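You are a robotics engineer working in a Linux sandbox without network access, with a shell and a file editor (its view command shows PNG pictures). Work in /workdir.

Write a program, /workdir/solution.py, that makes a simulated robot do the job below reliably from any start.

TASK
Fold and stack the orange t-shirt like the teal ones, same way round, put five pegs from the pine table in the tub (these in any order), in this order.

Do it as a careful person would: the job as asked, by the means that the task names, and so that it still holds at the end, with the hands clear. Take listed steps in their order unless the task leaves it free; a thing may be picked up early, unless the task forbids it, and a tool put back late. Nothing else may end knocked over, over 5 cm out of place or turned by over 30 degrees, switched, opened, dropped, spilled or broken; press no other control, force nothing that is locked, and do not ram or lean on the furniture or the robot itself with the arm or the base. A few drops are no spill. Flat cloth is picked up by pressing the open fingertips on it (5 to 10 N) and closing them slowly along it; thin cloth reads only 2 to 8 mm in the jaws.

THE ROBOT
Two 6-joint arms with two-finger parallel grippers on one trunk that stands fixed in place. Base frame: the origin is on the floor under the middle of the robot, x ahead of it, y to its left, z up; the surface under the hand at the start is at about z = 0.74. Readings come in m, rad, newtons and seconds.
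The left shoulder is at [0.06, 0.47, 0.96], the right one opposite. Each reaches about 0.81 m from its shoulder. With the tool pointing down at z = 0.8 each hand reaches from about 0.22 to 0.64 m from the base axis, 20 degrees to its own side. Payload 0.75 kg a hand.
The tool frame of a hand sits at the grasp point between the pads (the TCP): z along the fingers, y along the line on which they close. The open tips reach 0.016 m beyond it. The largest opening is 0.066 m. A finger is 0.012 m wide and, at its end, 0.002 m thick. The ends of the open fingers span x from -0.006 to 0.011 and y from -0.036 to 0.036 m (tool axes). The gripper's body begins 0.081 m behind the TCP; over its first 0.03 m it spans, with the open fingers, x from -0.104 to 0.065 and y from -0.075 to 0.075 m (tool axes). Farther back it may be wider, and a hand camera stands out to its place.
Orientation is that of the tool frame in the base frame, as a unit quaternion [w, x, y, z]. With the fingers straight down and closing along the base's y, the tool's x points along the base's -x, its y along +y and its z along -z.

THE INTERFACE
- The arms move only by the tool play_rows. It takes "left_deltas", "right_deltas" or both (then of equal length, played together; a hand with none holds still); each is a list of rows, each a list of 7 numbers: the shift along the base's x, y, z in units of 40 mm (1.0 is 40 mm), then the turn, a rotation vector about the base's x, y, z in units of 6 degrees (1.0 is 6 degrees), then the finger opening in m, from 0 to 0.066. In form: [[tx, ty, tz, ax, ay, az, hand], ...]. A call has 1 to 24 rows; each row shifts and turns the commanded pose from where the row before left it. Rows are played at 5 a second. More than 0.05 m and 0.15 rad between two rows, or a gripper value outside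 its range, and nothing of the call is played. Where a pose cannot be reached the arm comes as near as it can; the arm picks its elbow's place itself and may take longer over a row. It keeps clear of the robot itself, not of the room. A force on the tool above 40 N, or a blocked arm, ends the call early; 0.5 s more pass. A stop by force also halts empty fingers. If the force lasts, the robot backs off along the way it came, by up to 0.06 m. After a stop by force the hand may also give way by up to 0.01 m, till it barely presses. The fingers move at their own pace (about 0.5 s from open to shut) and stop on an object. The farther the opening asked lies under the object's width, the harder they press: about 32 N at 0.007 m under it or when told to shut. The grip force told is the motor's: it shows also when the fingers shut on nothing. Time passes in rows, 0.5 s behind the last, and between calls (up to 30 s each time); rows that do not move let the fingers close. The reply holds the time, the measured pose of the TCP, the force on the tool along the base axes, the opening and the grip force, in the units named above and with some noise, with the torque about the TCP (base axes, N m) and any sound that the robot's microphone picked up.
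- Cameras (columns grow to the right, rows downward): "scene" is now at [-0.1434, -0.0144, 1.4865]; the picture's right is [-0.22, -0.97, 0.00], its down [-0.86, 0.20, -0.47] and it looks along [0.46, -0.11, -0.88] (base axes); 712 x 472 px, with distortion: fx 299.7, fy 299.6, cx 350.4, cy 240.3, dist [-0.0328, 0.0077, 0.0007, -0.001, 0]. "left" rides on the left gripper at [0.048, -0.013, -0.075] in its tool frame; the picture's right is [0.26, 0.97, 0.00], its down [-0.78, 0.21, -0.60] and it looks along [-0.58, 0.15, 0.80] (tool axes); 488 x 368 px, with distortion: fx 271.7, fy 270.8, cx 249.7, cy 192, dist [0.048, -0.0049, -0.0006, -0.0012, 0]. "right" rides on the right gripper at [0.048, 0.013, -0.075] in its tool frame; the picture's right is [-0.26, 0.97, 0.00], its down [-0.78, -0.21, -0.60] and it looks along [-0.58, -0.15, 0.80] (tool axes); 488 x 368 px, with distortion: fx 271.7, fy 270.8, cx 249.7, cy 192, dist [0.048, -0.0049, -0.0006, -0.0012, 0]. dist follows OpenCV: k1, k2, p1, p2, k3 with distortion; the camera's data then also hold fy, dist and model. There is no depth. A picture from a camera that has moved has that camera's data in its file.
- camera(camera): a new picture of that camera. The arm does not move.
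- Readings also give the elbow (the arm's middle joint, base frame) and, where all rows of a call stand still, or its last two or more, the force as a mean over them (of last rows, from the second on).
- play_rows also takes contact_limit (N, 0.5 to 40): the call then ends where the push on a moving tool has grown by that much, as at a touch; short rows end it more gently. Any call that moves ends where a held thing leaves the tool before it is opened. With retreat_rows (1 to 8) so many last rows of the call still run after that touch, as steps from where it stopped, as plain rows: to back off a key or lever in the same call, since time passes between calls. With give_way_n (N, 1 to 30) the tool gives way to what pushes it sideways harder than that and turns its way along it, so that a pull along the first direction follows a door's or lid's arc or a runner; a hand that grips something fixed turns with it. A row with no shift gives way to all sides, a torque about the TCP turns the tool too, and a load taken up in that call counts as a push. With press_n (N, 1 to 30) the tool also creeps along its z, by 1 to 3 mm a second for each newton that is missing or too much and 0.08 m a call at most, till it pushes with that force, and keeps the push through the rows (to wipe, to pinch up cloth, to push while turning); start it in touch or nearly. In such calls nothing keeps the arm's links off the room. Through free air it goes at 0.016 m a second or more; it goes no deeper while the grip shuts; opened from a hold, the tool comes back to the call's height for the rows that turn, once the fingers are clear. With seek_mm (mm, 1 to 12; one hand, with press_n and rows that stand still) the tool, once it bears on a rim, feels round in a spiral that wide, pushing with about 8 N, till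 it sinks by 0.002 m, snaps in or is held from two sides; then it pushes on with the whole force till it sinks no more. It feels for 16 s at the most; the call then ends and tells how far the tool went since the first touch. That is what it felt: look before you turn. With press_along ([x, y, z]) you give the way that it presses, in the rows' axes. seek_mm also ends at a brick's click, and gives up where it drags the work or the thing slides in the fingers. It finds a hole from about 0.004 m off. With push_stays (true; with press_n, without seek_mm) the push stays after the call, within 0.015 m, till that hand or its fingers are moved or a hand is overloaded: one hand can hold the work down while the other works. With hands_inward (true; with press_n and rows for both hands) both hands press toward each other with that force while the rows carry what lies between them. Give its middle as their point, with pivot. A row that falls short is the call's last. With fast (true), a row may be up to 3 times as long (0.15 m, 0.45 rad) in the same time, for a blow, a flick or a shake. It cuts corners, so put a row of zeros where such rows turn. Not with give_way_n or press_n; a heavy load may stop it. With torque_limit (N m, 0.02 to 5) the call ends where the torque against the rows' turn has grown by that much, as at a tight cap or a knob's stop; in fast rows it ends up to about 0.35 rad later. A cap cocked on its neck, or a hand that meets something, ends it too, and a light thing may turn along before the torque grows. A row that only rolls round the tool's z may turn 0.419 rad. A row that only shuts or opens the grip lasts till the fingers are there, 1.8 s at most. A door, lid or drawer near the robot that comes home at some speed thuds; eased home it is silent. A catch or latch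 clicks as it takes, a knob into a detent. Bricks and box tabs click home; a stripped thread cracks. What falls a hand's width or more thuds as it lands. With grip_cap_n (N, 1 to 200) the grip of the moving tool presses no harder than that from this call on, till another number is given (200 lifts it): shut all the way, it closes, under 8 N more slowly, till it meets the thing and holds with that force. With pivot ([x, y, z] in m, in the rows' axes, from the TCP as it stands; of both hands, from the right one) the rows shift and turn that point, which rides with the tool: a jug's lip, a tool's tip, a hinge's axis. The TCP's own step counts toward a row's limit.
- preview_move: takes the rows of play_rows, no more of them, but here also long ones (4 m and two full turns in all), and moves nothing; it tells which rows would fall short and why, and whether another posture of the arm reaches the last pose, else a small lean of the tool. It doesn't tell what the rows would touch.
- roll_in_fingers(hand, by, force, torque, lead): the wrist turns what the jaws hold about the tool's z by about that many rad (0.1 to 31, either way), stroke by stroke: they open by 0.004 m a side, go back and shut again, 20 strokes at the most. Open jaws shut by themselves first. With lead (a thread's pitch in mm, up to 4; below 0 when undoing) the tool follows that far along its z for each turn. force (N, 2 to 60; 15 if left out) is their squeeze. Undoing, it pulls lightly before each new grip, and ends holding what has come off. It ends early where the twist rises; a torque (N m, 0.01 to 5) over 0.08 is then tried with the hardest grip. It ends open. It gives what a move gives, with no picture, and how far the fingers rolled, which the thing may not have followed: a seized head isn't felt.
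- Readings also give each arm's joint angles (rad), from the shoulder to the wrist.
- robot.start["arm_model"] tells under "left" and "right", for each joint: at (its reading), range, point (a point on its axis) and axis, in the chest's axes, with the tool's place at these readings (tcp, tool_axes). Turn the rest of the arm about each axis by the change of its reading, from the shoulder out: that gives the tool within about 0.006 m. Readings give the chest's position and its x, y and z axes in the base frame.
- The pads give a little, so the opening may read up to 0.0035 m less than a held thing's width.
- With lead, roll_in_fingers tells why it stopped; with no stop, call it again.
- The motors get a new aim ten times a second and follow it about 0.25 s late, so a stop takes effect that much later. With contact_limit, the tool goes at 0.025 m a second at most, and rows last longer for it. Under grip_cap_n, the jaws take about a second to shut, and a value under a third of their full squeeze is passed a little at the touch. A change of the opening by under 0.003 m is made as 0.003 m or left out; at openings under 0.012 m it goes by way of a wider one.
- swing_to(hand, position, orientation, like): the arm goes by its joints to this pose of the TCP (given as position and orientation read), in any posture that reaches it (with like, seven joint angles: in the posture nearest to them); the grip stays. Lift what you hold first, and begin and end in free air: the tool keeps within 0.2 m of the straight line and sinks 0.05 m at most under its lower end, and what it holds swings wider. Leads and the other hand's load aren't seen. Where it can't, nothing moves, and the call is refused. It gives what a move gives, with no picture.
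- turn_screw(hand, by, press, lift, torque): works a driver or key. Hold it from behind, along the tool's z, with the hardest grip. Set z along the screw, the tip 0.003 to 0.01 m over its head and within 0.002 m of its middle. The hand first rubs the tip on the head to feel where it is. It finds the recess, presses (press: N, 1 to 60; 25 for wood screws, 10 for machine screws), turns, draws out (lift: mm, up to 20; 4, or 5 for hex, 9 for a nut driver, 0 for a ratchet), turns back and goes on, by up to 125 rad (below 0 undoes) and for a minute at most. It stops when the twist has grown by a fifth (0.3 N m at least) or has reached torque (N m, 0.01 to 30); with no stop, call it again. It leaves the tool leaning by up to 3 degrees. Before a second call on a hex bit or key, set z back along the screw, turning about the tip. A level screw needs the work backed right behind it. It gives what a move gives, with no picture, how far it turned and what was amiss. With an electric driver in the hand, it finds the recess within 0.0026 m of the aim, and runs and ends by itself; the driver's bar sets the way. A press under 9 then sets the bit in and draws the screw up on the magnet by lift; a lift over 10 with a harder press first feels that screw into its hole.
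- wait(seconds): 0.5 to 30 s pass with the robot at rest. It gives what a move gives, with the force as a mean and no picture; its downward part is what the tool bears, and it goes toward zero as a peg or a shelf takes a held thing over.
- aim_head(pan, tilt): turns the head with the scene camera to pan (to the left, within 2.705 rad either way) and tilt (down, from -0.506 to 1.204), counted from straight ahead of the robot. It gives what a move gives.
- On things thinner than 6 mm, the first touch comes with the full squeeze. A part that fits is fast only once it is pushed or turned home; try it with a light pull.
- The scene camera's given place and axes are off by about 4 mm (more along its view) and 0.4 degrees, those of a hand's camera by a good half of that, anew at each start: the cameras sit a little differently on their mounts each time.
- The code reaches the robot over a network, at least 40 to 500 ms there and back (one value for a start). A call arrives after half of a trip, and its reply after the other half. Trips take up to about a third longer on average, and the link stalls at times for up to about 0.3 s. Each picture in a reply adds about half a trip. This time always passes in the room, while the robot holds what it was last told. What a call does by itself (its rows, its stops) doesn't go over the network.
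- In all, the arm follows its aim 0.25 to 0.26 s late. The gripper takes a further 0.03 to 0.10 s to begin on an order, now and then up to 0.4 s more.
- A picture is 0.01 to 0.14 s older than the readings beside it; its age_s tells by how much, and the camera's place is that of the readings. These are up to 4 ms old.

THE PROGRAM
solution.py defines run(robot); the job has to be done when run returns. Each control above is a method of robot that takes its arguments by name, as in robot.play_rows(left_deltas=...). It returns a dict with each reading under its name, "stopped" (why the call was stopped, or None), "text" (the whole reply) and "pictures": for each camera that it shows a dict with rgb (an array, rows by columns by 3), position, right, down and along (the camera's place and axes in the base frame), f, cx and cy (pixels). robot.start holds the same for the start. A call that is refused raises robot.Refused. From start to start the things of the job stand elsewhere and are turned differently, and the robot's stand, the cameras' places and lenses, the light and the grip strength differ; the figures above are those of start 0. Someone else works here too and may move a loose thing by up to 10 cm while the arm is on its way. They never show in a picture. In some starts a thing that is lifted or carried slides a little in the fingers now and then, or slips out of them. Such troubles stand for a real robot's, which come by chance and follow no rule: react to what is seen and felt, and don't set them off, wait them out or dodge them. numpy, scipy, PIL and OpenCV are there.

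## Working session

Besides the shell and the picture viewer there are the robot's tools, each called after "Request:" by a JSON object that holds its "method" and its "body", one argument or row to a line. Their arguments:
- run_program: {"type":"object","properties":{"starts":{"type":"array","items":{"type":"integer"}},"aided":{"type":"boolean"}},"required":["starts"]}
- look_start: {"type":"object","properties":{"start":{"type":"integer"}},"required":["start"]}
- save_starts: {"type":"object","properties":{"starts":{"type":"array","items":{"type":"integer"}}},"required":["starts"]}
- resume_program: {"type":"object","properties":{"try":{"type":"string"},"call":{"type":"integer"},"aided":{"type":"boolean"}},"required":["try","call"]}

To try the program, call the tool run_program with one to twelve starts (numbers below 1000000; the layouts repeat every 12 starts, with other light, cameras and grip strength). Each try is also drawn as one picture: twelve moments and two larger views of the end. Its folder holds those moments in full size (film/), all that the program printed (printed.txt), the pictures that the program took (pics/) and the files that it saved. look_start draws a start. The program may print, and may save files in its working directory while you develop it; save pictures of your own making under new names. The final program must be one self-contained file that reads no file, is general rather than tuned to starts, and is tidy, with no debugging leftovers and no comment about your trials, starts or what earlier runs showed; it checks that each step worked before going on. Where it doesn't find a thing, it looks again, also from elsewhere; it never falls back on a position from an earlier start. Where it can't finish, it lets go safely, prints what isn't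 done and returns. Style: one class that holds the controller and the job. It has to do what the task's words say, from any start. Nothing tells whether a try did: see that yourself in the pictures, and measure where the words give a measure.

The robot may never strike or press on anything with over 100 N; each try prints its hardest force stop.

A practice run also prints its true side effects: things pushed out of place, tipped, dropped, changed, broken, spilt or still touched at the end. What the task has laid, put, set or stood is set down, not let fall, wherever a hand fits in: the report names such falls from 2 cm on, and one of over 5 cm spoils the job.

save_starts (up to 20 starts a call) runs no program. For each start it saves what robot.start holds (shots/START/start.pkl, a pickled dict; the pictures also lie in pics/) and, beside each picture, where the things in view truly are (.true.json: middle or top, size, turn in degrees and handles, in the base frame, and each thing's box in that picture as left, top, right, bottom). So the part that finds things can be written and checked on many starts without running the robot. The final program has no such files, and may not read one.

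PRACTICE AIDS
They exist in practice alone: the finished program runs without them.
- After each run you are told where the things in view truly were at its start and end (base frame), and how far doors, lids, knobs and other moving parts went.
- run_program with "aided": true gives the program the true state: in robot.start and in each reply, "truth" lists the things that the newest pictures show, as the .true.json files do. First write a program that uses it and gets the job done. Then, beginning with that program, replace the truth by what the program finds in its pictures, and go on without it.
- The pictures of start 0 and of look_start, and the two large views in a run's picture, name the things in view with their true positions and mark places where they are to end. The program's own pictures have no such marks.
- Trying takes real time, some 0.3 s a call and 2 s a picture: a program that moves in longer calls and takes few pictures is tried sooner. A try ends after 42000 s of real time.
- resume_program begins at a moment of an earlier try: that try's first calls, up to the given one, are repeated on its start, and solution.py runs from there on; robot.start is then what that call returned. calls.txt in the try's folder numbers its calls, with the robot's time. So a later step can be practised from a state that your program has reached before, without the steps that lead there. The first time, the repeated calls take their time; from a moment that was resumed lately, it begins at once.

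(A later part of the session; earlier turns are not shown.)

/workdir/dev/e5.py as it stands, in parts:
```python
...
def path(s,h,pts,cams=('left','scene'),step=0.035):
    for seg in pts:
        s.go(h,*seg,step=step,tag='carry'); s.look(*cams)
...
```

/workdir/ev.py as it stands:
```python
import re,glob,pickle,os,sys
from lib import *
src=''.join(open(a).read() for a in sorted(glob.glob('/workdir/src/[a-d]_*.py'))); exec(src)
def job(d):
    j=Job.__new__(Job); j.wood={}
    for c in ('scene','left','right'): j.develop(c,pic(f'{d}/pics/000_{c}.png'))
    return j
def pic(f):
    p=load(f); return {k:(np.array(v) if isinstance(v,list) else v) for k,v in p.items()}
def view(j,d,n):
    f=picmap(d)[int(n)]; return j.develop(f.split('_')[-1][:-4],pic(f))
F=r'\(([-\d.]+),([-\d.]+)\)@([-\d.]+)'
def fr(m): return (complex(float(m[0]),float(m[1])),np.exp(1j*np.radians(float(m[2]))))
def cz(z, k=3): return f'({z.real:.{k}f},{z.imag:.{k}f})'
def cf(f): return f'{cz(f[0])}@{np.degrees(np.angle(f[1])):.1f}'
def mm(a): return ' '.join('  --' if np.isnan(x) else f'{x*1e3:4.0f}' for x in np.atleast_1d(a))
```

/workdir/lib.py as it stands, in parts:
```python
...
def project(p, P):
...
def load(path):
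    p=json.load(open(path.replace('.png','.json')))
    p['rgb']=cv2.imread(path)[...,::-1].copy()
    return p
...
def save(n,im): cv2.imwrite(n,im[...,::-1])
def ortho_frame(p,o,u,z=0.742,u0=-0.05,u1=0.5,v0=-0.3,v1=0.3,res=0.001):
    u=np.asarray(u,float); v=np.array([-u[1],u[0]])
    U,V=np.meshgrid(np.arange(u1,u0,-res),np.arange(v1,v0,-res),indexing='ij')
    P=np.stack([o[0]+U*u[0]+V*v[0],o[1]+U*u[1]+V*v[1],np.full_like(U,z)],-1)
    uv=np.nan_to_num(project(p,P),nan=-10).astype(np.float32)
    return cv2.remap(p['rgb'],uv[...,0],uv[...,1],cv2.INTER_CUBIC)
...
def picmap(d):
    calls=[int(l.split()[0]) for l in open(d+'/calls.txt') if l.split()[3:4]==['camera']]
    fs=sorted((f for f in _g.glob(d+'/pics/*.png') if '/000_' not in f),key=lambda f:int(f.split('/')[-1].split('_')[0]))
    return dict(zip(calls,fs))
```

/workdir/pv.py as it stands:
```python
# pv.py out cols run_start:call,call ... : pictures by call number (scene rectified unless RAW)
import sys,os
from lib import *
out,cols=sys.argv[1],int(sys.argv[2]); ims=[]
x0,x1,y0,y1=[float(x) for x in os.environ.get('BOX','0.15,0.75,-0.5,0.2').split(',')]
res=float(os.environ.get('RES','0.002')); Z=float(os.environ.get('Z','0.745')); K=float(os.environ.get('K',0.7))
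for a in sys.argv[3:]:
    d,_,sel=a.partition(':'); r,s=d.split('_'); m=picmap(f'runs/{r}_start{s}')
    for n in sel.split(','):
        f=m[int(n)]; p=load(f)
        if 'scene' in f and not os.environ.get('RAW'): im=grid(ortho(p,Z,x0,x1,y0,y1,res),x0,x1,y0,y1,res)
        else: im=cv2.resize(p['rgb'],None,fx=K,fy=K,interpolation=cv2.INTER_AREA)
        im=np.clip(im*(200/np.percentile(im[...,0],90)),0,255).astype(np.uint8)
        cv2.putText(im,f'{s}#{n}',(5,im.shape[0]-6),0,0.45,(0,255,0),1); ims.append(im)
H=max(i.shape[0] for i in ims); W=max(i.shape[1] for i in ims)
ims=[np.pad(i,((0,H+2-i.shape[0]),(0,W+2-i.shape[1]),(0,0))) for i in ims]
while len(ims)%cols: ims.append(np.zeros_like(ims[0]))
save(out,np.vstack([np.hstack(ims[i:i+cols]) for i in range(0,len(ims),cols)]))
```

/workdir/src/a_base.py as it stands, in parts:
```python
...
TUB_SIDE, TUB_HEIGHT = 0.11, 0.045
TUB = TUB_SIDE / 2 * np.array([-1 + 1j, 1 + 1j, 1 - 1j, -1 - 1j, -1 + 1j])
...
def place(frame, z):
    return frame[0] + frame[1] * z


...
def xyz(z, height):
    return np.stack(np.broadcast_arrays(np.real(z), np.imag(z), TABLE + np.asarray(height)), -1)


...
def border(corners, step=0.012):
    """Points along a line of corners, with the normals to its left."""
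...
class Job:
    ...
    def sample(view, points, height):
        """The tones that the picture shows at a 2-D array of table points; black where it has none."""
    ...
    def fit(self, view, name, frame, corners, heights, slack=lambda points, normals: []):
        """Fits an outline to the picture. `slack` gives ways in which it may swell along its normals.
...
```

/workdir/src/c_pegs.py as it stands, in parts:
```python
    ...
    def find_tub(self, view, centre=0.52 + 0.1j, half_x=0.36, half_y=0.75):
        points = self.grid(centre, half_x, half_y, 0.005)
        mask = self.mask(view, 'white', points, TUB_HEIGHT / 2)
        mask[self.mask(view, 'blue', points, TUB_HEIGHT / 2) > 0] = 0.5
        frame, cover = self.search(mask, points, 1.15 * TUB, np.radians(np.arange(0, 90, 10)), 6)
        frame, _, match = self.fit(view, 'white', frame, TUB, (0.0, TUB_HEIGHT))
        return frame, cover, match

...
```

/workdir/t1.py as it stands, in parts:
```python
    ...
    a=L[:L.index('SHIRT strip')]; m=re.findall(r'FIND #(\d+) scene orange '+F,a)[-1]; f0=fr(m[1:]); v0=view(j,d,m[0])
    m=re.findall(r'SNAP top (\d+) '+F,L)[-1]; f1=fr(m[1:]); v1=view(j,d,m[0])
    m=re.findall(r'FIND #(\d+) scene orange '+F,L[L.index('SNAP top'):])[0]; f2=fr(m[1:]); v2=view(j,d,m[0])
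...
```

View /tmp/a.png

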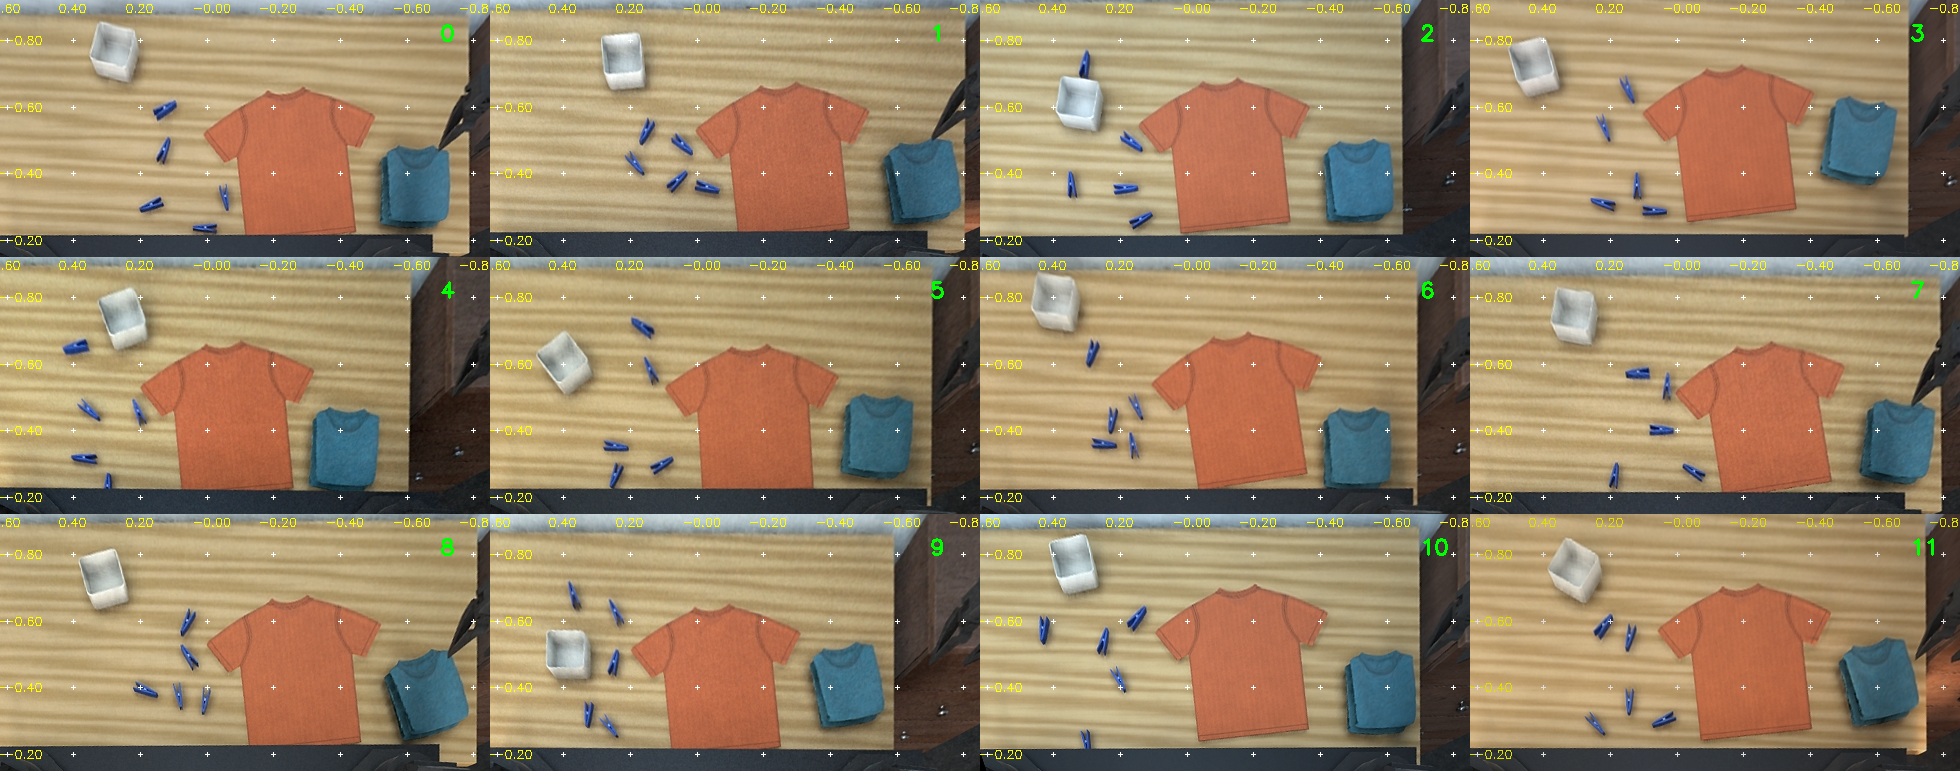

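```bash
cd /workdir && cat > /tmp/t.py <<'E'
import re,glob
for pre in ('013','014','015'):
  for d in sorted(glob.glob(f'runs/{pre}_start*'),key=lambda s:int(s.split('start')[1])):
    out=[]; cur={'l':None,'r':None}
    for l in open(d+'/log.txt'):
        m=re.match(r'(\w+) +#(\d+) t=\S+ (\w) .* o=([\d.]+) g=([-\d.]+)',l)
        if not m: continue
        f,n,h,o,g=m.groups(); o=float(o)
        if 'peg' in f: break
        if o<9:
            if cur[h] is None: cur[h]=[f'{h}{o}:']; out.append(cur[h])
            if not cur[h][-1].isdigit() or abs(int(cur[h][-1])-int(g))>1: cur[h].append(g)
        else: cur[h]=None
    print(d[5:],' '.join(c[0]+'>'.join(c[1:]) for c in out))
E
python3 /tmp/t.py
```

```text
013_start0 
013_start1 
013_start2 
013_start3 
013_start4 
013_start5 
013_start6 l3.2:6>3>28 r3.0:26 r7.0:6>28 r0.0:22 r7.0:14
013_start7 
013_start8 
013_start9 l3.4:6 r0.0:24 l3.1:33 r0.0:22 l2.8:33 r0.0:26
013_start10 l0.0:21 r2.5:26 l0.0:21 r2.7:28 l0.0:21 r3.7:27
013_start11 
014_start0 r4.8:4>32 r4.4:20>32 l4.0:32 r8.6:6>28 r4.4:21>19>32
014_start1 r4.7:4 r0.0:18 r2.2:23 l4.0:19 r3.6:17 r7.6:5>3>23
014_start2 r5.8:3>27 r3.4:27 l3.7:27 r3.4:22>20 r8.2:11>9>6
014_start3 r3.3:27 r5.0:3>27 l3.6:27 r3.3:27 r8.3:13>9
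014_start4 r4.5:5 r3.2:23 l2.6:13 r2.9:23
014_start5 r2.9:33 r4.3:6>4 l4.8:29 r2.0:17 r6.9:7>33
014_start6 r5.9:5>28 r5.7:4>28 l2.4:15 r3.2:21
014_start7 r5.6:5>32 r3.2:32 l4.1:10>8 r3.8:32 r7.4:10>4>32
014_start8 r3.8:11 r2.9:32 l4.3:31 r3.4:18>31 r8.6:16>11>9
014_start9 r3.9:10 r3.4:7 l0.0:26 r4.5:28 l0.0:23 r3.9:30 l0.0:26 r3.1:32
014_start10 r6.2:4>27 r3.7:9 l3.6:27 r4.7:27 r7.8:6>27
014_start11 r5.2:5>3 r3.5:13 l3.9:22 r2.4:18 r8.0:13>10
015_start0 r5.3:4>32 r3.4:32
015_start1 r2.2:24>22 r4.5:3>23
015_start2 r5.4:3>27 r4.1:6>4
015_start3 r5.0:6>4 r3.0:27
015_start4 r4.2:6 r4.5:5
015_start5 r2.8:33 r3.8:7
015_start6 r5.7:3>28 r3.0:28
015_start7 r2.9:32 r4.5:6
015_start8 r3.4:31 r5.0:3>31
015_start9 r5.6:4>32 r3.9:9
015_start10 r4.6:4 r3.9:10>8
015_start11 r4.4:5 r2.7:32
```

```bash
cd /workdir && cat > /tmp/t2.py <<'E'
import sys; sys.path.insert(0,'/workdir')
from ev import *
ims=[]
for n in range(12):
    d=f'runs/014_start{n}'; L=open(d+'/log.txt').read(); m=re.findall(r'SNAP top (\d+) '+F,L)
    if not m: continue
    k=int(m[-1][0]); f=fr(m[-1][1:]); p=load(picmap(d)[k])
    o=[f[0].real,f[0].imag]; u=[f[1].real,f[1].imag]
    im=ortho_frame(p,o,u,0.746,0.2,0.52,-0.17,0.17,0.0012); im=np.clip(im*(200/np.percentile(im[...,0],90)),0,255).astype(np.uint8)
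    cv2.putText(im,str(n),(4,16),0,0.6,(0,255,0),2); ims.append(im)
ims.append(ims[0]*0)
save('/tmp/a.png',np.vstack([np.hstack(ims[i:i+6]) for i in range(0,12,6)]))
E
python3 /tmp/t2.py
```

```text
(no output)
```

View /tmp/a.png

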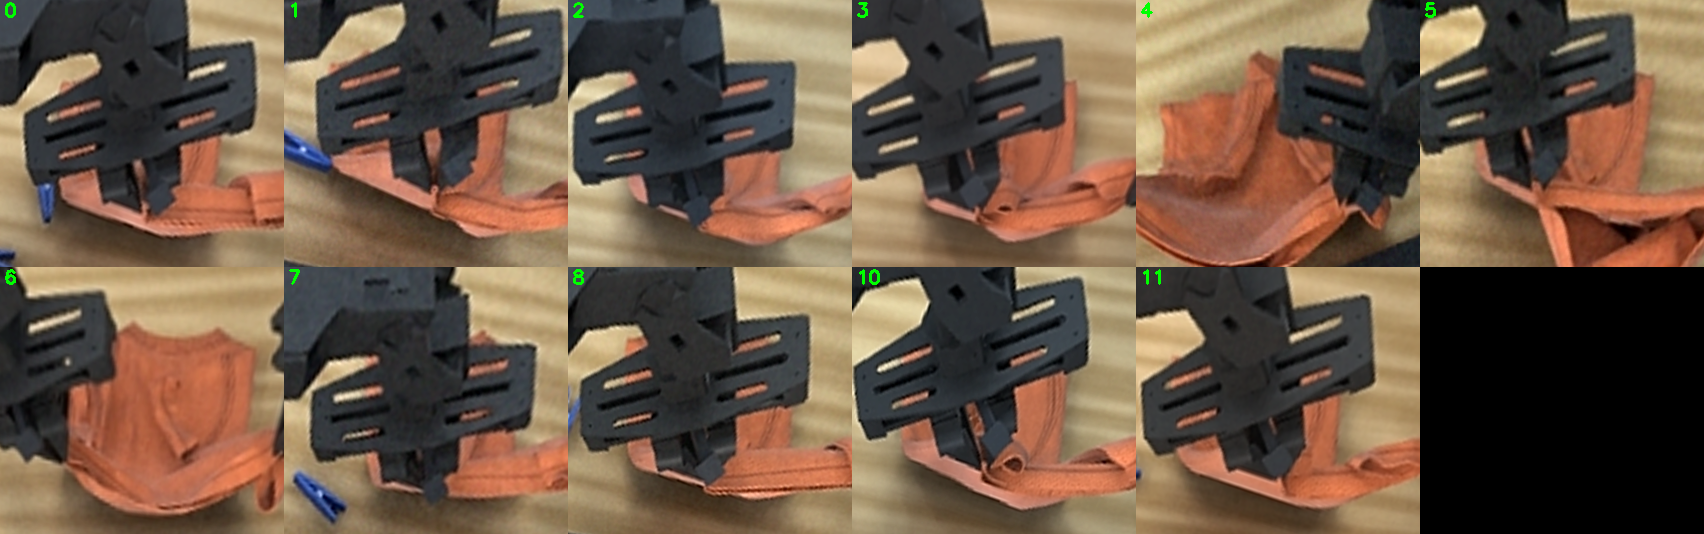

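```bash
cd /workdir && grep "SNAP carry\|^u_turn" runs/014_start0/log.txt | cut -c1-100; BOX=0.2,0.85,-0.78,0.0 RES=0.0021 python3 pv.py /tmp/a.png 5 014_10:80,83,86,89,92 014_10:79,82,85,88,91 014_0:$(grep "SNAP carry" runs/014_start0/log.txt | awk '{print $3+1}' | paste -sd,)
```

```text
u_turn    #72 t=109/1351 r tip=[0.291,-0.172,0.011] lag=[3,4,9] L=2 F=[9,10,-9] o=4.4 g=20 
u_turn    #73 t=111/1441 r tip=[0.556,-0.131,0.126] lag=[7,1,4] L=7 F=[-24,-16,-2] o=4.4 g=20 
   SNAP carry 74
u_turn    #76 t=113/1507 r tip=[0.696,-0.173,0.124] lag=[4,0,6] L=34 F=[-14,-6,2] o=4.2 g=19 
   SNAP carry 77
u_turn    #79 t=117/1602 r tip=[0.73,-0.314,0.097] lag=[9,0,33] L=30 F=[-6,-1,-7] o=3.8 g=32 
   SNAP carry 80
u_turn    #82 t=121/1744 r tip=[0.335,-0.606,0.101] lag=[3,-3,2] L=14 F=[12,-7,-5] o=3.6 g=32 
   SNAP carry 83
u_turn    #85 t=123/1802 r tip=[0.248,-0.605,0.068] lag=[1,-2,0] L=20 F=[7,-8,-6] o=3.6 g=32 
   SNAP carry 86
```

View /tmp/a.png

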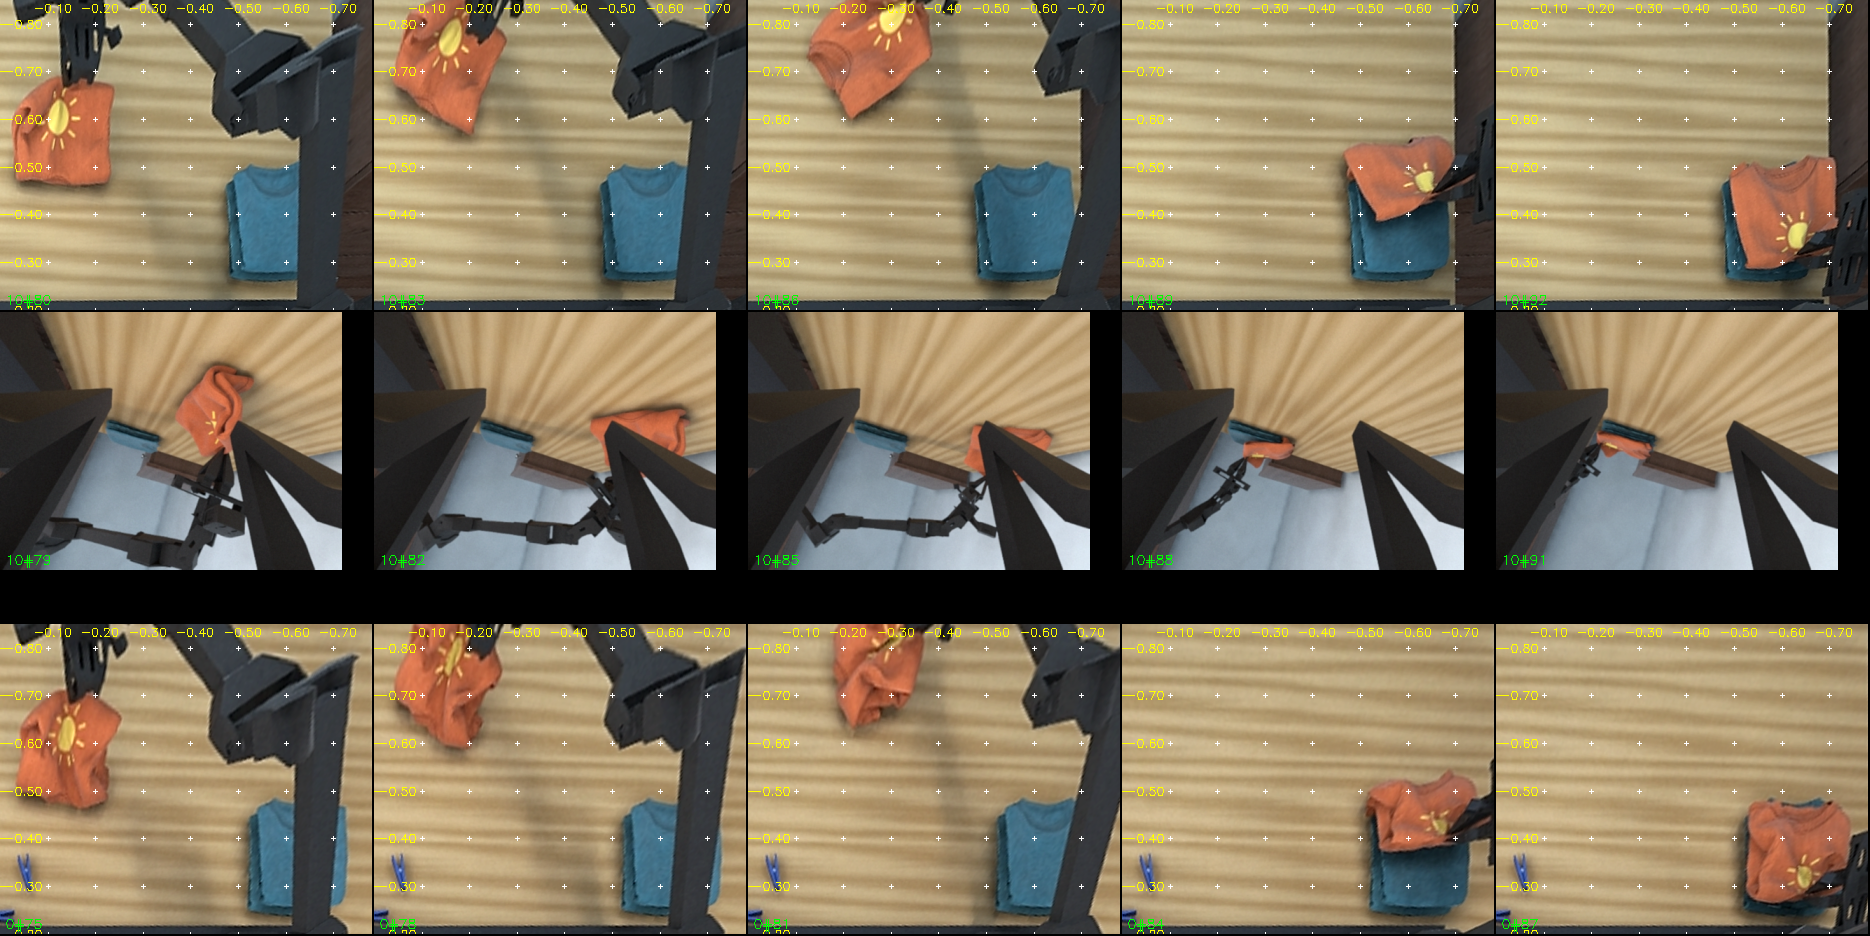

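```bash
cd /workdir && A=""; for n in 0 2 3 6 9 11; do A="$A 014_$n:$(grep 'NOTE #[0-9]* tub' runs/014_start$n/log.txt | sed 's/.*#\([0-9]*\).*/\1/' | sed -n '1p;4p' | paste -sd,)"; done; echo $A; K=0.65 python3 pv.py /tmp/a.png 6 $A; grep -A9 -m1 'NOTE #[0-9]* tub' runs/014_start0/log.txt | cut -c1-120
```

```text
014_0:105,155 014_2:112,163 014_3:114,165 014_6:84,135 014_9:100,151 014_11:109,160
   NOTE #105 tub (-3-21j) 0.28
set_peg   #106 t=146/1898 l tip=[0.766,0.257,0.057] lag=[3,6,-2] L=46 F=[8,-3,4] o=15.5 g=32 
set_peg   #107 t=147/1899 l tip=[0.766,0.265,0.021] lag=[7,4,4] L=46 F=[-31,7,9] o=15.5 g=32 
set_peg   #108 t=148/1901 l tip=[0.768,0.265,0.023] lag=[5,4,2] L=46 F=[-26,6,9] o=25.2 g=0 
set_peg   #109 t=149/1902 l tip=[0.745,0.271,0.084] lag=[7,3,31] L=45 F=[29,-9,-8] o=25.4 g=0 
park      #110 t=153/1905 l tip=[0.263,0.475,0.287] lag=[-3,5,-7] L=1 F=[12,0,5] o=65.5 g=0 
park      #110 t=153/1905 r tip=[0.256,-0.481,0.281] lag=[4,1,-1] L=1 F=[10,-2,5] o=65.5 g=0 
   NOTE #111 scene tub 0.729+0.276j 0.65 1.00
take_peg  #112 t=157/1908 l tip=[0.236,0.01,0.125] lag=[1,0,-5] L=1 F=[-5,14,0] o=65.5 g=0 
take_peg  #113 t=158/1909 l tip=[0.237,0.006,0.059] lag=[-1,4,-9] L=1 F=[2,-4,5] o=65.5 g=0 
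```

View /tmp/a.png

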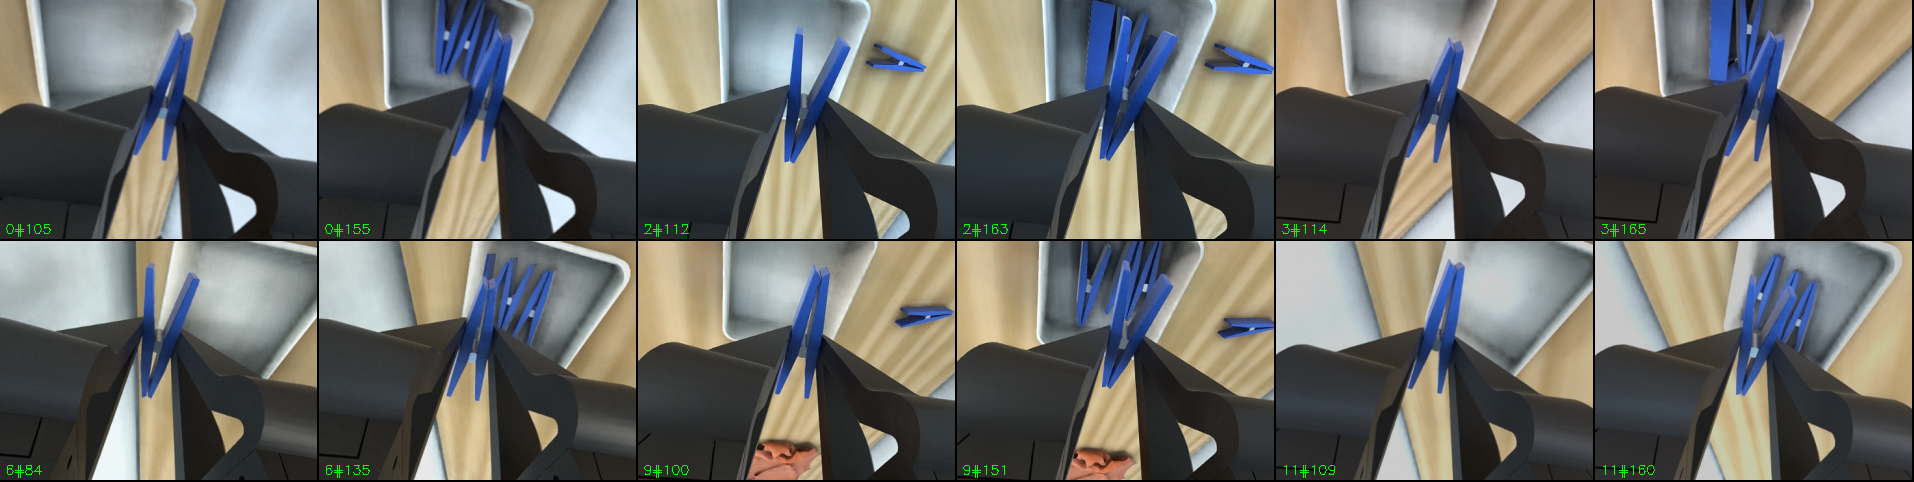

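```bash
cd /workdir && for p in 013 014; do for n in 0 1 2 3 4 5 6 7 8 9 10 11; do f=runs/${p}_start$n/log.txt; [ -f $f ] && echo "$p $n: $(grep 'NOTE' $f | sed 's/.*#[0-9]* //; s/scene tub /|/; s/ [01]\.[0-9][0-9] [01]\.[0-9][0-9]$//; s/peg [0-9] /p/; s/tub /t/; s/ 0\.[0-9][0-9]$//' | tr -d '\n()j' | cut -c1-260)"; done; done | grep '|'; grep -h "PEEK" runs/01[345]*/log.txt | awk '{print $NF}' | tr -d '()' | awk -F, '{r=sqrt($1*$1+$2*$2); if ($1=="None") n++; else h[int(r/5)]++} END {print "none",n; for (k=0;k<10;k++) print k*5,h[k]}' | paste -sd' '
```

```text
013 0: p6-6p-11hem left up 0.025hem right up 0.0|0.743+0.270p6-9t175-75|0.716+0.282p3-8t-0+15|0.682+0.295p6-9t-56-12|0.661+0.302
013 1: p-8-6p-9-4p-8-4hem left up 0.035hem right up 0.0hem left up 0.045hem right uphem left up 0.045hem right up 0.045|0.716+0.214p-5-4t-12-10|0.716+0.215p-6-5t-11-8|0.709+0.217
013 2: p4-6p3-3p0hem left up 0.0hem right up 0.0|0.593+0.314p5+1t4-6|0.594+0.314p-4t3-5|0.593+0.314p1-2t3-10|0.594+0.314
013 3: p-1-4p-0+1hem left up 0.0hem right up 0.0|0.699+0.417p-3-1t-10+8|0.699+0.417p-4+0t-9+7|0.698+0.417
013 6: hem left uphem right up 0.0|0.765+0.383p-10+2t170+10|0.752+0.384p-9-8t185-5|0.723+0.388p-7-9t195+0|0.705+0.388p-5-8t195-30|0.705+0.388
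013 7: p-0+6p3+1p-4-6hem left uphem right up 0.0hem left uphem right up 0.0|0.722+0.299p3+1|0.722+0.299p3+2t11+50|0.722+0.299p-4+2t7+3|0.694+0.305p3t5+0|0.681+0.306p2+3t1-3|0.681+0.306p5+5t65-180|0.681+0.306
013 8: p-14+4p-3+6hem left uphem right up 0.0|0.704+0.300p-5+1t-20+4|0.704+0.299p-9+3t-18+2|0.697+0.301
013 9: hem left up 0.035hem right up 0.0hem left up 0.045hem right up 0.015hem left up 0.045hem right up|0.485+0.375p4+11t-0+14|0.488+0.375p3+12t3+11|0.489+0.375p2+11t2-7|0.865-0.580
013 10: hem left up 0.0hem right up 0.0hem left uphem right up 0.0hem left up 0.025hem right up 0.0|0.747+0.330p-2-2t180+0|0.340-0.560
013 11: p4+4hem left up 0.0hem right up 0.0|0.730+0.296p-3+3t-41-40|0.728+0.297p4+6t-16-9|0.700+0.309p-2+1t-11-6|0.677+0.322
014 0: |0.743+0.270p3-8t-3-21|0.729+0.276p1-12t2-1|0.713+0.281p-2-6t1-0|0.701+0.286p4-6t-5-28|0.703+0.284p4-9t0|0.703+0.284
014 1: |0.716+0.214p-6-3t-13-1|0.719+0.224p19-31p30-28p-0+1|0.719+0.224p-7-3t-13-1|0.713+0.229p-7-5t-10+7|0.709+0.230p-7-3t-11-1|0.703+0.234p-10-6t-10+32|0.695+0.235
014 2: |0.593+0.314p4-1t-1-31|0.591+0.314p-1+0t3-0|0.593+0.313p3-3t3-0|0.594+0.313p4-6t-2-36|0.594+0.313p13+4t2-6|0.593+0.313
014 3: |0.699+0.417p-3+0t1-30|0.703+0.411p-2-1t5-59|0.702+0.411p-1+5t-7-2|0.703+0.411p-0-1t-4-14|0.707+0.408p-4t-9+2|0.709+0.408
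014 4: |0.715+0.244p-16-9t-27+31|0.713+0.252p-9-8t-14-5|0.705+0.253p-10-1t-7-26|0.705+0.253p-15-4t-12-12|0.708+0.255p-10+1t0|0.713+0.253
014 5: |0.585+0.385p-9-12t3+2|0.588+0.381p-10-5t-3-3|0.588+0.381p-14-11t10+8|0.591+0.381p-11-8t-7-3|0.590+0.381p-6-6|0.591+0.381p-6-4|0.591+0.381p7+1|0.590+0.381p-4|0.591+0.381p1-4
014 6: |0.765+0.384p-11-0t-0+39|0.747+0.386p-13-8t-4-7|0.737+0.388p-9-8t-4-9|0.726+0.388p-6-8t-7-10|0.725+0.388p-9-7t4+31|0.725+0.388
014 7: |0.722+0.299p-6+3t3-21|0.715+0.301p3+1t5-2|0.707+0.303p-3-2t-8+5|0.865+0.565p3-3|0.865+0.385
014 8: |0.704+0.300p-10+3t-22+4|0.705+0.300p-4+6t-9-26|0.705+0.299p-4+6t-20+5|0.705+0.299p-14+4t-21+5|0.705+0.299p-5-1t-10-21|0.705+0.300
014 9: |0.482+0.375p4+11t3+14|0.482+0.375p4+12t2+14|0.483+0.375p1+11t-33|0.482+0.375p5+10t1-29|0.483+0.375p-25+50p-23+31p-1-2t2-3|0.483+0.376
014 10: |0.747+0.329p-1-2t1+1|0.736+0.336p3-1t-0+1|0.731+0.340p3+0t1-7|0.719+0.339p-0-1t-9+30|0.719+0.339p-1-2t2-16|0.719+0.339
014 11: |0.730+0.296p6+7t19+34|0.725+0.298p3+5t-1+7|0.716+0.302p4+6t11+38|0.708+0.305p-7-1t3+22|0.708+0.305p-1+1t-0+16|0.711+0.308
none 24 0 34 5 68 10 33 15 9 20 3 25 5 30 1 35  40  45 
```

```bash
cd /workdir && cat > /tmp/t.py <<'E'
import sys; sys.path.insert(0,'/workdir')
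from ev import *
def colour(self, view, name, points, height):
    red, blue, light = self.sample(view, points, height)
    amount=np.minimum(blue / 0.27, light / 0.9)
    hidden = (light < 0.12) | (light < 0.6) & (blue > 0.16) | (blue>0.6)
    return amount, hidden
ims=[]
for n in range(12):
    d=f'runs/014_start{n}'; L=open(d+'/log.txt').read(); j=job(d); out=[]
    for m in re.finditer(r'NOTE #(\d+) (scene tub|tub)',L):
        v=view(j,d,m[1])
        if m[2]!='tub': j.colour=Job.colour.__get__(j); tub=j.find_tub(v)[0]; continue
        j.colour=colour.__get__(j)
        f,_,match=j.fit(v,'white',tub,TUB,(0,TUB_HEIGHT)); out.append(f'{cz((f[0]-tub[0])*1e3,0)}{np.degrees(np.angle(f[1]/tub[1])):.0f} {match:.2f}')
        if len(out)==1:
            im=v['rgb'].copy()
            for fr_,c in ((tub,(255,0,0)),(f,(0,255,0))):
                cv2.polylines(im,[np.nan_to_num(project(v,xyz(place(fr_,border(TUB,0.004)[0]),TUB_HEIGHT))).astype(np.int32)],True,c,1)
            ims.append(cv2.resize(im[:240],None,fx=.65,fy=.65,interpolation=cv2.INTER_AREA))
    print(n,*out,sep=' | ')
save('/tmp/a.png',np.vstack([np.hstack(ims[i:i+6]) for i in range(0,12,6)]))
E
python3 /tmp/t.py
```

```text
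0 | (-11,-43)-6 0.22 | (-1,-14)-3 0.31 | (1,-0)-3 0.22 | (-2,-17)-4 0.36 | (0,0)0 0.00
1 | (15,1)14 0.00 | (12,1)14 0.00 | (-10,-1)-5 0.31 | (-11,-1)-6 0.22 | (-11,-1)-6 0.25
2 | (-1,-31)-1 0.33 | (-5,-54)-2 0.22 | (3,-0)1 0.39 | (3,-9)3 0.36 | (2,-7)1 0.42
3 | (1,-33)2 0.33 | (6,-55)-3 0.00 | (-5,-6)1 0.36 | (-4,-14)1 0.31 | (-5,-13)2 0.28
4 | (-1,-10)-21 0.00 | (-9,-14)1 0.25 | (-4,-29)3 0.25 | (-9,-18)3 0.22 | (-8,-18)2 0.31
5 | (5,3)-0 0.39 | (-3,-3)0 0.36 | (10,8)-1 0.33 | (-8,-4)-0 0.39
6 | (-1,40)4 0.00 | (-2,-9)-2 0.31 | (-5,-7)1 0.42 | (-7,-10)0 0.39 | (-3,1)-1 0.33
7 | (3,-22)3 0.25 | (6,-2)4 0.25 | (-8,5)4 0.25
8 | (-22,4)4 0.42 | (-18,4)5 0.31 | (-19,4)5 0.31 | (-21,4)5 0.42 | (-10,-43)-15 0.22
9 | (2,1)-1 0.42 | (2,6)-1 0.39 | (1,-28)0 0.28 | (2,-31)-0 0.33 | (2,-3)-1 0.36
10 | (2,2)-7 0.33 | (0,0)-6 0.33 | (1,-8)-7 0.33 | (4,-23)-7 0.25 | (3,-15)-7 0.28
11 | (19,53)-1 0.14 | (-5,7)3 0.31 | (2,23)-1 0.28 | (-9,-3)5 0.31 | (-0,16)3 0.36
```

View /tmp/a.png

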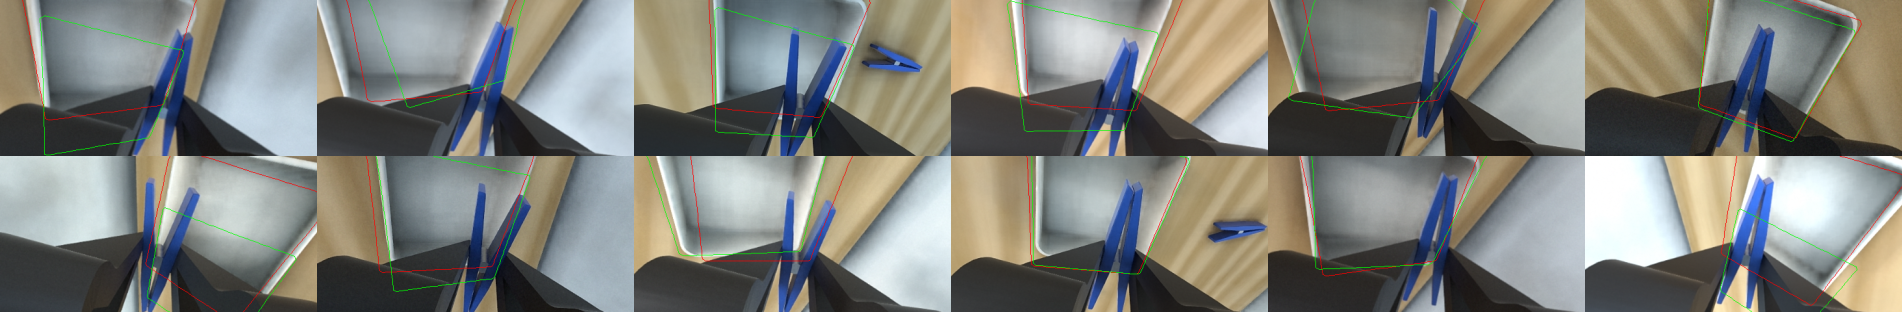

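```bash
cd /workdir && for n in 9 4 3; do grep -B2 -A14 -m1 "^slide" runs/015_start$n/log.txt | grep -v "^park\|^pinch" | sed 's/ t=[0-9/]*//; s/own.*neck/neck/; s/ o=.*//' | cut -c1-110; done
```

```text
   FIND #14 scene orange (0.202,-0.097)@7.9 mid (0.537,-0.051) [-25.0, 45.0] 0.86 0.7
   SHIRT side neck (0.452,0.013,0.002) top 0.033 mid (0.248,0.029,0.005)
slide     #15 r tip=[0.548,-0.052,0.032] lag=[11,4,8] L=19 F=[6,4,6]
press     #16 r tip=[0.566,-0.05,0.009] lag=[2,6,2] L=20 F=[-12,-9,5]
press     #17 r tip=[0.567,-0.049,0.007] lag=[1,5,-1] L=20 F=[-23,-19,8]
slide     #18 r tip=[0.552,-0.143,0.007] lag=[7,5,0] L=20 F=[17,13,-3]
slide     #19 r tip=[0.556,-0.143,0.064] lag=[3,6,6] L=20 F=[-3,-1,-8]
slide     #20 r tip=[0.298,-0.091,0.044] lag=[7,7,-4] L=2 F=[2,4,5]
press     #21 r tip=[0.31,-0.082,0.006] lag=[0,4,-6] L=2 F=[-9,-12,4]
press     #22 r tip=[0.311,-0.081,0.002] lag=[-1,3,-6] L=2 F=[-7,-8,6]
slide     #23 r tip=[0.297,-0.18,0.002] lag=[4,6,-6] L=2 F=[9,12,-5]
slide     #24 r tip=[0.304,-0.177,0.075] lag=[-2,4,-5] L=3 F=[-1,0,-10]
   FIND #26 scene orange (0.184,-0.210)@10.8 mid (0.516,-0.147) [-17.0, 32.0] 0.85 0.71
   SHIRT slid neck (0.453,0.004,0.002) top 0.033 mid (0.247,0.026,0.005)
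   FIND #13 scene orange (0.213,-0.096)@5.3 mid (0.549,-0.064) [4.0, 0.0] 0.93 0.82
   SHIRT side neck (0.436,0.008,0.002) top 0.029 mid (0.234,0.032,0.005)
slide     #14 r tip=[0.563,-0.063,0.029] lag=[8,1,11] L=19 F=[-5,-4,6]
press     #15 r tip=[0.578,-0.063,0.012] lag=[0,2,1] L=20 F=[-21,-15,8]
slide     #16 r tip=[0.566,-0.16,0.011] lag=[5,3,2] L=20 F=[17,12,-1]
slide     #17 r tip=[0.566,-0.162,0.063] lag=[5,5,7] L=20 F=[-1,-1,-8]
slide     #18 r tip=[0.312,-0.091,0.04] lag=[8,3,0] L=2 F=[3,3,5]
press     #19 r tip=[0.328,-0.087,0.009] lag=[-1,1,-4] L=1 F=[-8,-11,5]
press     #20 r tip=[0.329,-0.086,0.007] lag=[-2,0,-6] L=1 F=[-5,-7,5]
press     #21 r tip=[0.329,-0.086,0.005] lag=[-2,0,-6] L=1 F=[-10,-11,8]
slide     #22 r tip=[0.307,-0.187,0.004] lag=[5,6,-6] L=2 F=[8,11,-4]
slide     #23 r tip=[0.312,-0.184,0.077] lag=[1,3,-7] L=2 F=[-1,-1,-9]
   FIND #25 scene orange (0.190,-0.224)@9.6 mid (0.523,-0.168) [9.0, -12.0] 0.86 0.73
   SHIRT slid neck (0.438,0.008,0.002) top 0.030 mid (0.236,0.035,0.005)
   FIND #15 scene orange (0.271,-0.197)@7.0 mid (0.606,-0.155) [-3.0, 18.0] 0.92 0.94
   SHIRT side neck (0.439,-0.001,0.002) top 0.036 mid (0.238,0.026,0.004)
slide     #16 r tip=[0.62,-0.155,0.034] lag=[9,2,6] L=19 F=[7,4,5]
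press     #17 r tip=[0.632,-0.153,0.009] lag=[3,2,0] L=20 F=[-28,-16,7]
slide     #18 r tip=[0.583,-0.165,0.008] lag=[6,2,1] L=20 F=[23,12,-2]
slide     #19 r tip=[0.578,-0.163,0.061] lag=[10,1,9] L=19 F=[0,-1,-9]
   FIND #21 scene orange (0.274,-0.195)@6.4 mid (0.610,-0.157) [-3.0, 21.0] 0.82 0.71
   SHIRT slid neck (0.402,0.003,0.002) top 0.034 mid (0.221,0.022,0.005)
   PEEK #23 right orange (6.0,-8.2)
press     #25 r tip=[0.567,0.046,0.007] lag=[-2,-1,-8] L=50 F=[-11,-20,14]
fold_side #27 r tip=[0.613,-0.168,0.028] lag=[2,6,4] L=38 F=[-30,-8,5]
fold_side #28 r tip=[0.614,-0.168,0.03] lag=[1,5,5] L=38 F=[-10,-2,0]
```

```bash
cd /workdir && cat > land.py <<'E'
import re,glob,sys,numpy as np
for d in sorted(glob.glob(f'runs/{sys.argv[1]}_start*'),key=lambda s:int(s.split('start')[1])):
    R={'l':[],'r':[]}; out=[]
    for l in open(d+'/log.txt'):
        m=re.match(r'(\w+) +#(\d+) t=\S+ (\w) tip=(\S+) lag=(\S+)',l)
        if m: R[m[3]].append((m[1],np.array(eval(m[4]))*1e3,np.array(eval(m[5]))))
    for h,r in R.items():
      for i in range(1,len(r)):
        if r[i][0]=='press' and r[i-1][0]!='press':
            k=i
            while r[k+1][0]=='press': k+=1
            c=lambda a: complex(*a[:2]); o=c(r[i][1])-(60+470j*(1 if h=='l' else -1)); o/=abs(o)
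            a=c(r[i-1][2])/o; e=c(r[k][1]-r[i-1][1]-r[i-1][2])/o
            out.append(f'{h}{r[i-1][0][0]} lag {a.real:.0f},{a.imag:.0f} err {e.real:.0f},{e.imag:.0f} z{r[k][1][2]:.0f}')
    print(d.split('start')[1],' | '.join(out))
E
python3 land.py 015
```

```text
0 rp lag 4,2 err 5,-0 z2 | rp lag 5,4 err 7,4 z5
1 rp lag 11,4 err 10,3 z2 | rp lag 6,-4 err 6,-4 z5
2 rp lag 10,5 err 9,5 z3 | rs lag 7,-4 err 6,-5 z4 | rs lag 8,-2 err 6,-4 z0 | rp lag 2,3 err 3,5 z1
3 rp lag 9,3 err 9,5 z3 | rs lag 9,-3 err 3,-1 z9 | rp lag 4,5 err 4,4 z7
4 rp lag 7,-6 err 9,-4 z3 | rs lag 7,-4 err 5,-5 z12 | rs lag 7,-5 err 7,-6 z5 | rp lag 2,-4 err 4,-2 z9
5 rp lag 5,3 err 6,4 z2 | rp lag 4,-3 err 4,-3 z9
6 rp lag 10,0 err 9,-2 z2 | rp lag 7,-2 err 10,2 z10
7 rp lag 3,2 err 3,1 z2 | rp lag 7,4 err 6,4 z4
8 rp lag 10,2 err 10,2 z2 | rp lag 8,-3 err 8,-3 z6
9 rp lag 5,1 err 5,-2 z2 | rs lag 11,-4 err 6,-6 z7 | rs lag 10,-2 err 6,-3 z2 | rp lag 6,-4 err 5,-4 z7
10 rp lag 10,2 err 9,1 z3 | rs lag 10,-2 err 4,-1 z7 | rp lag 6,-4 err 7,-2 z7
11 rp lag 11,2 err 9,1 z3 | rp lag 4,1 err 3,-1 z6
```

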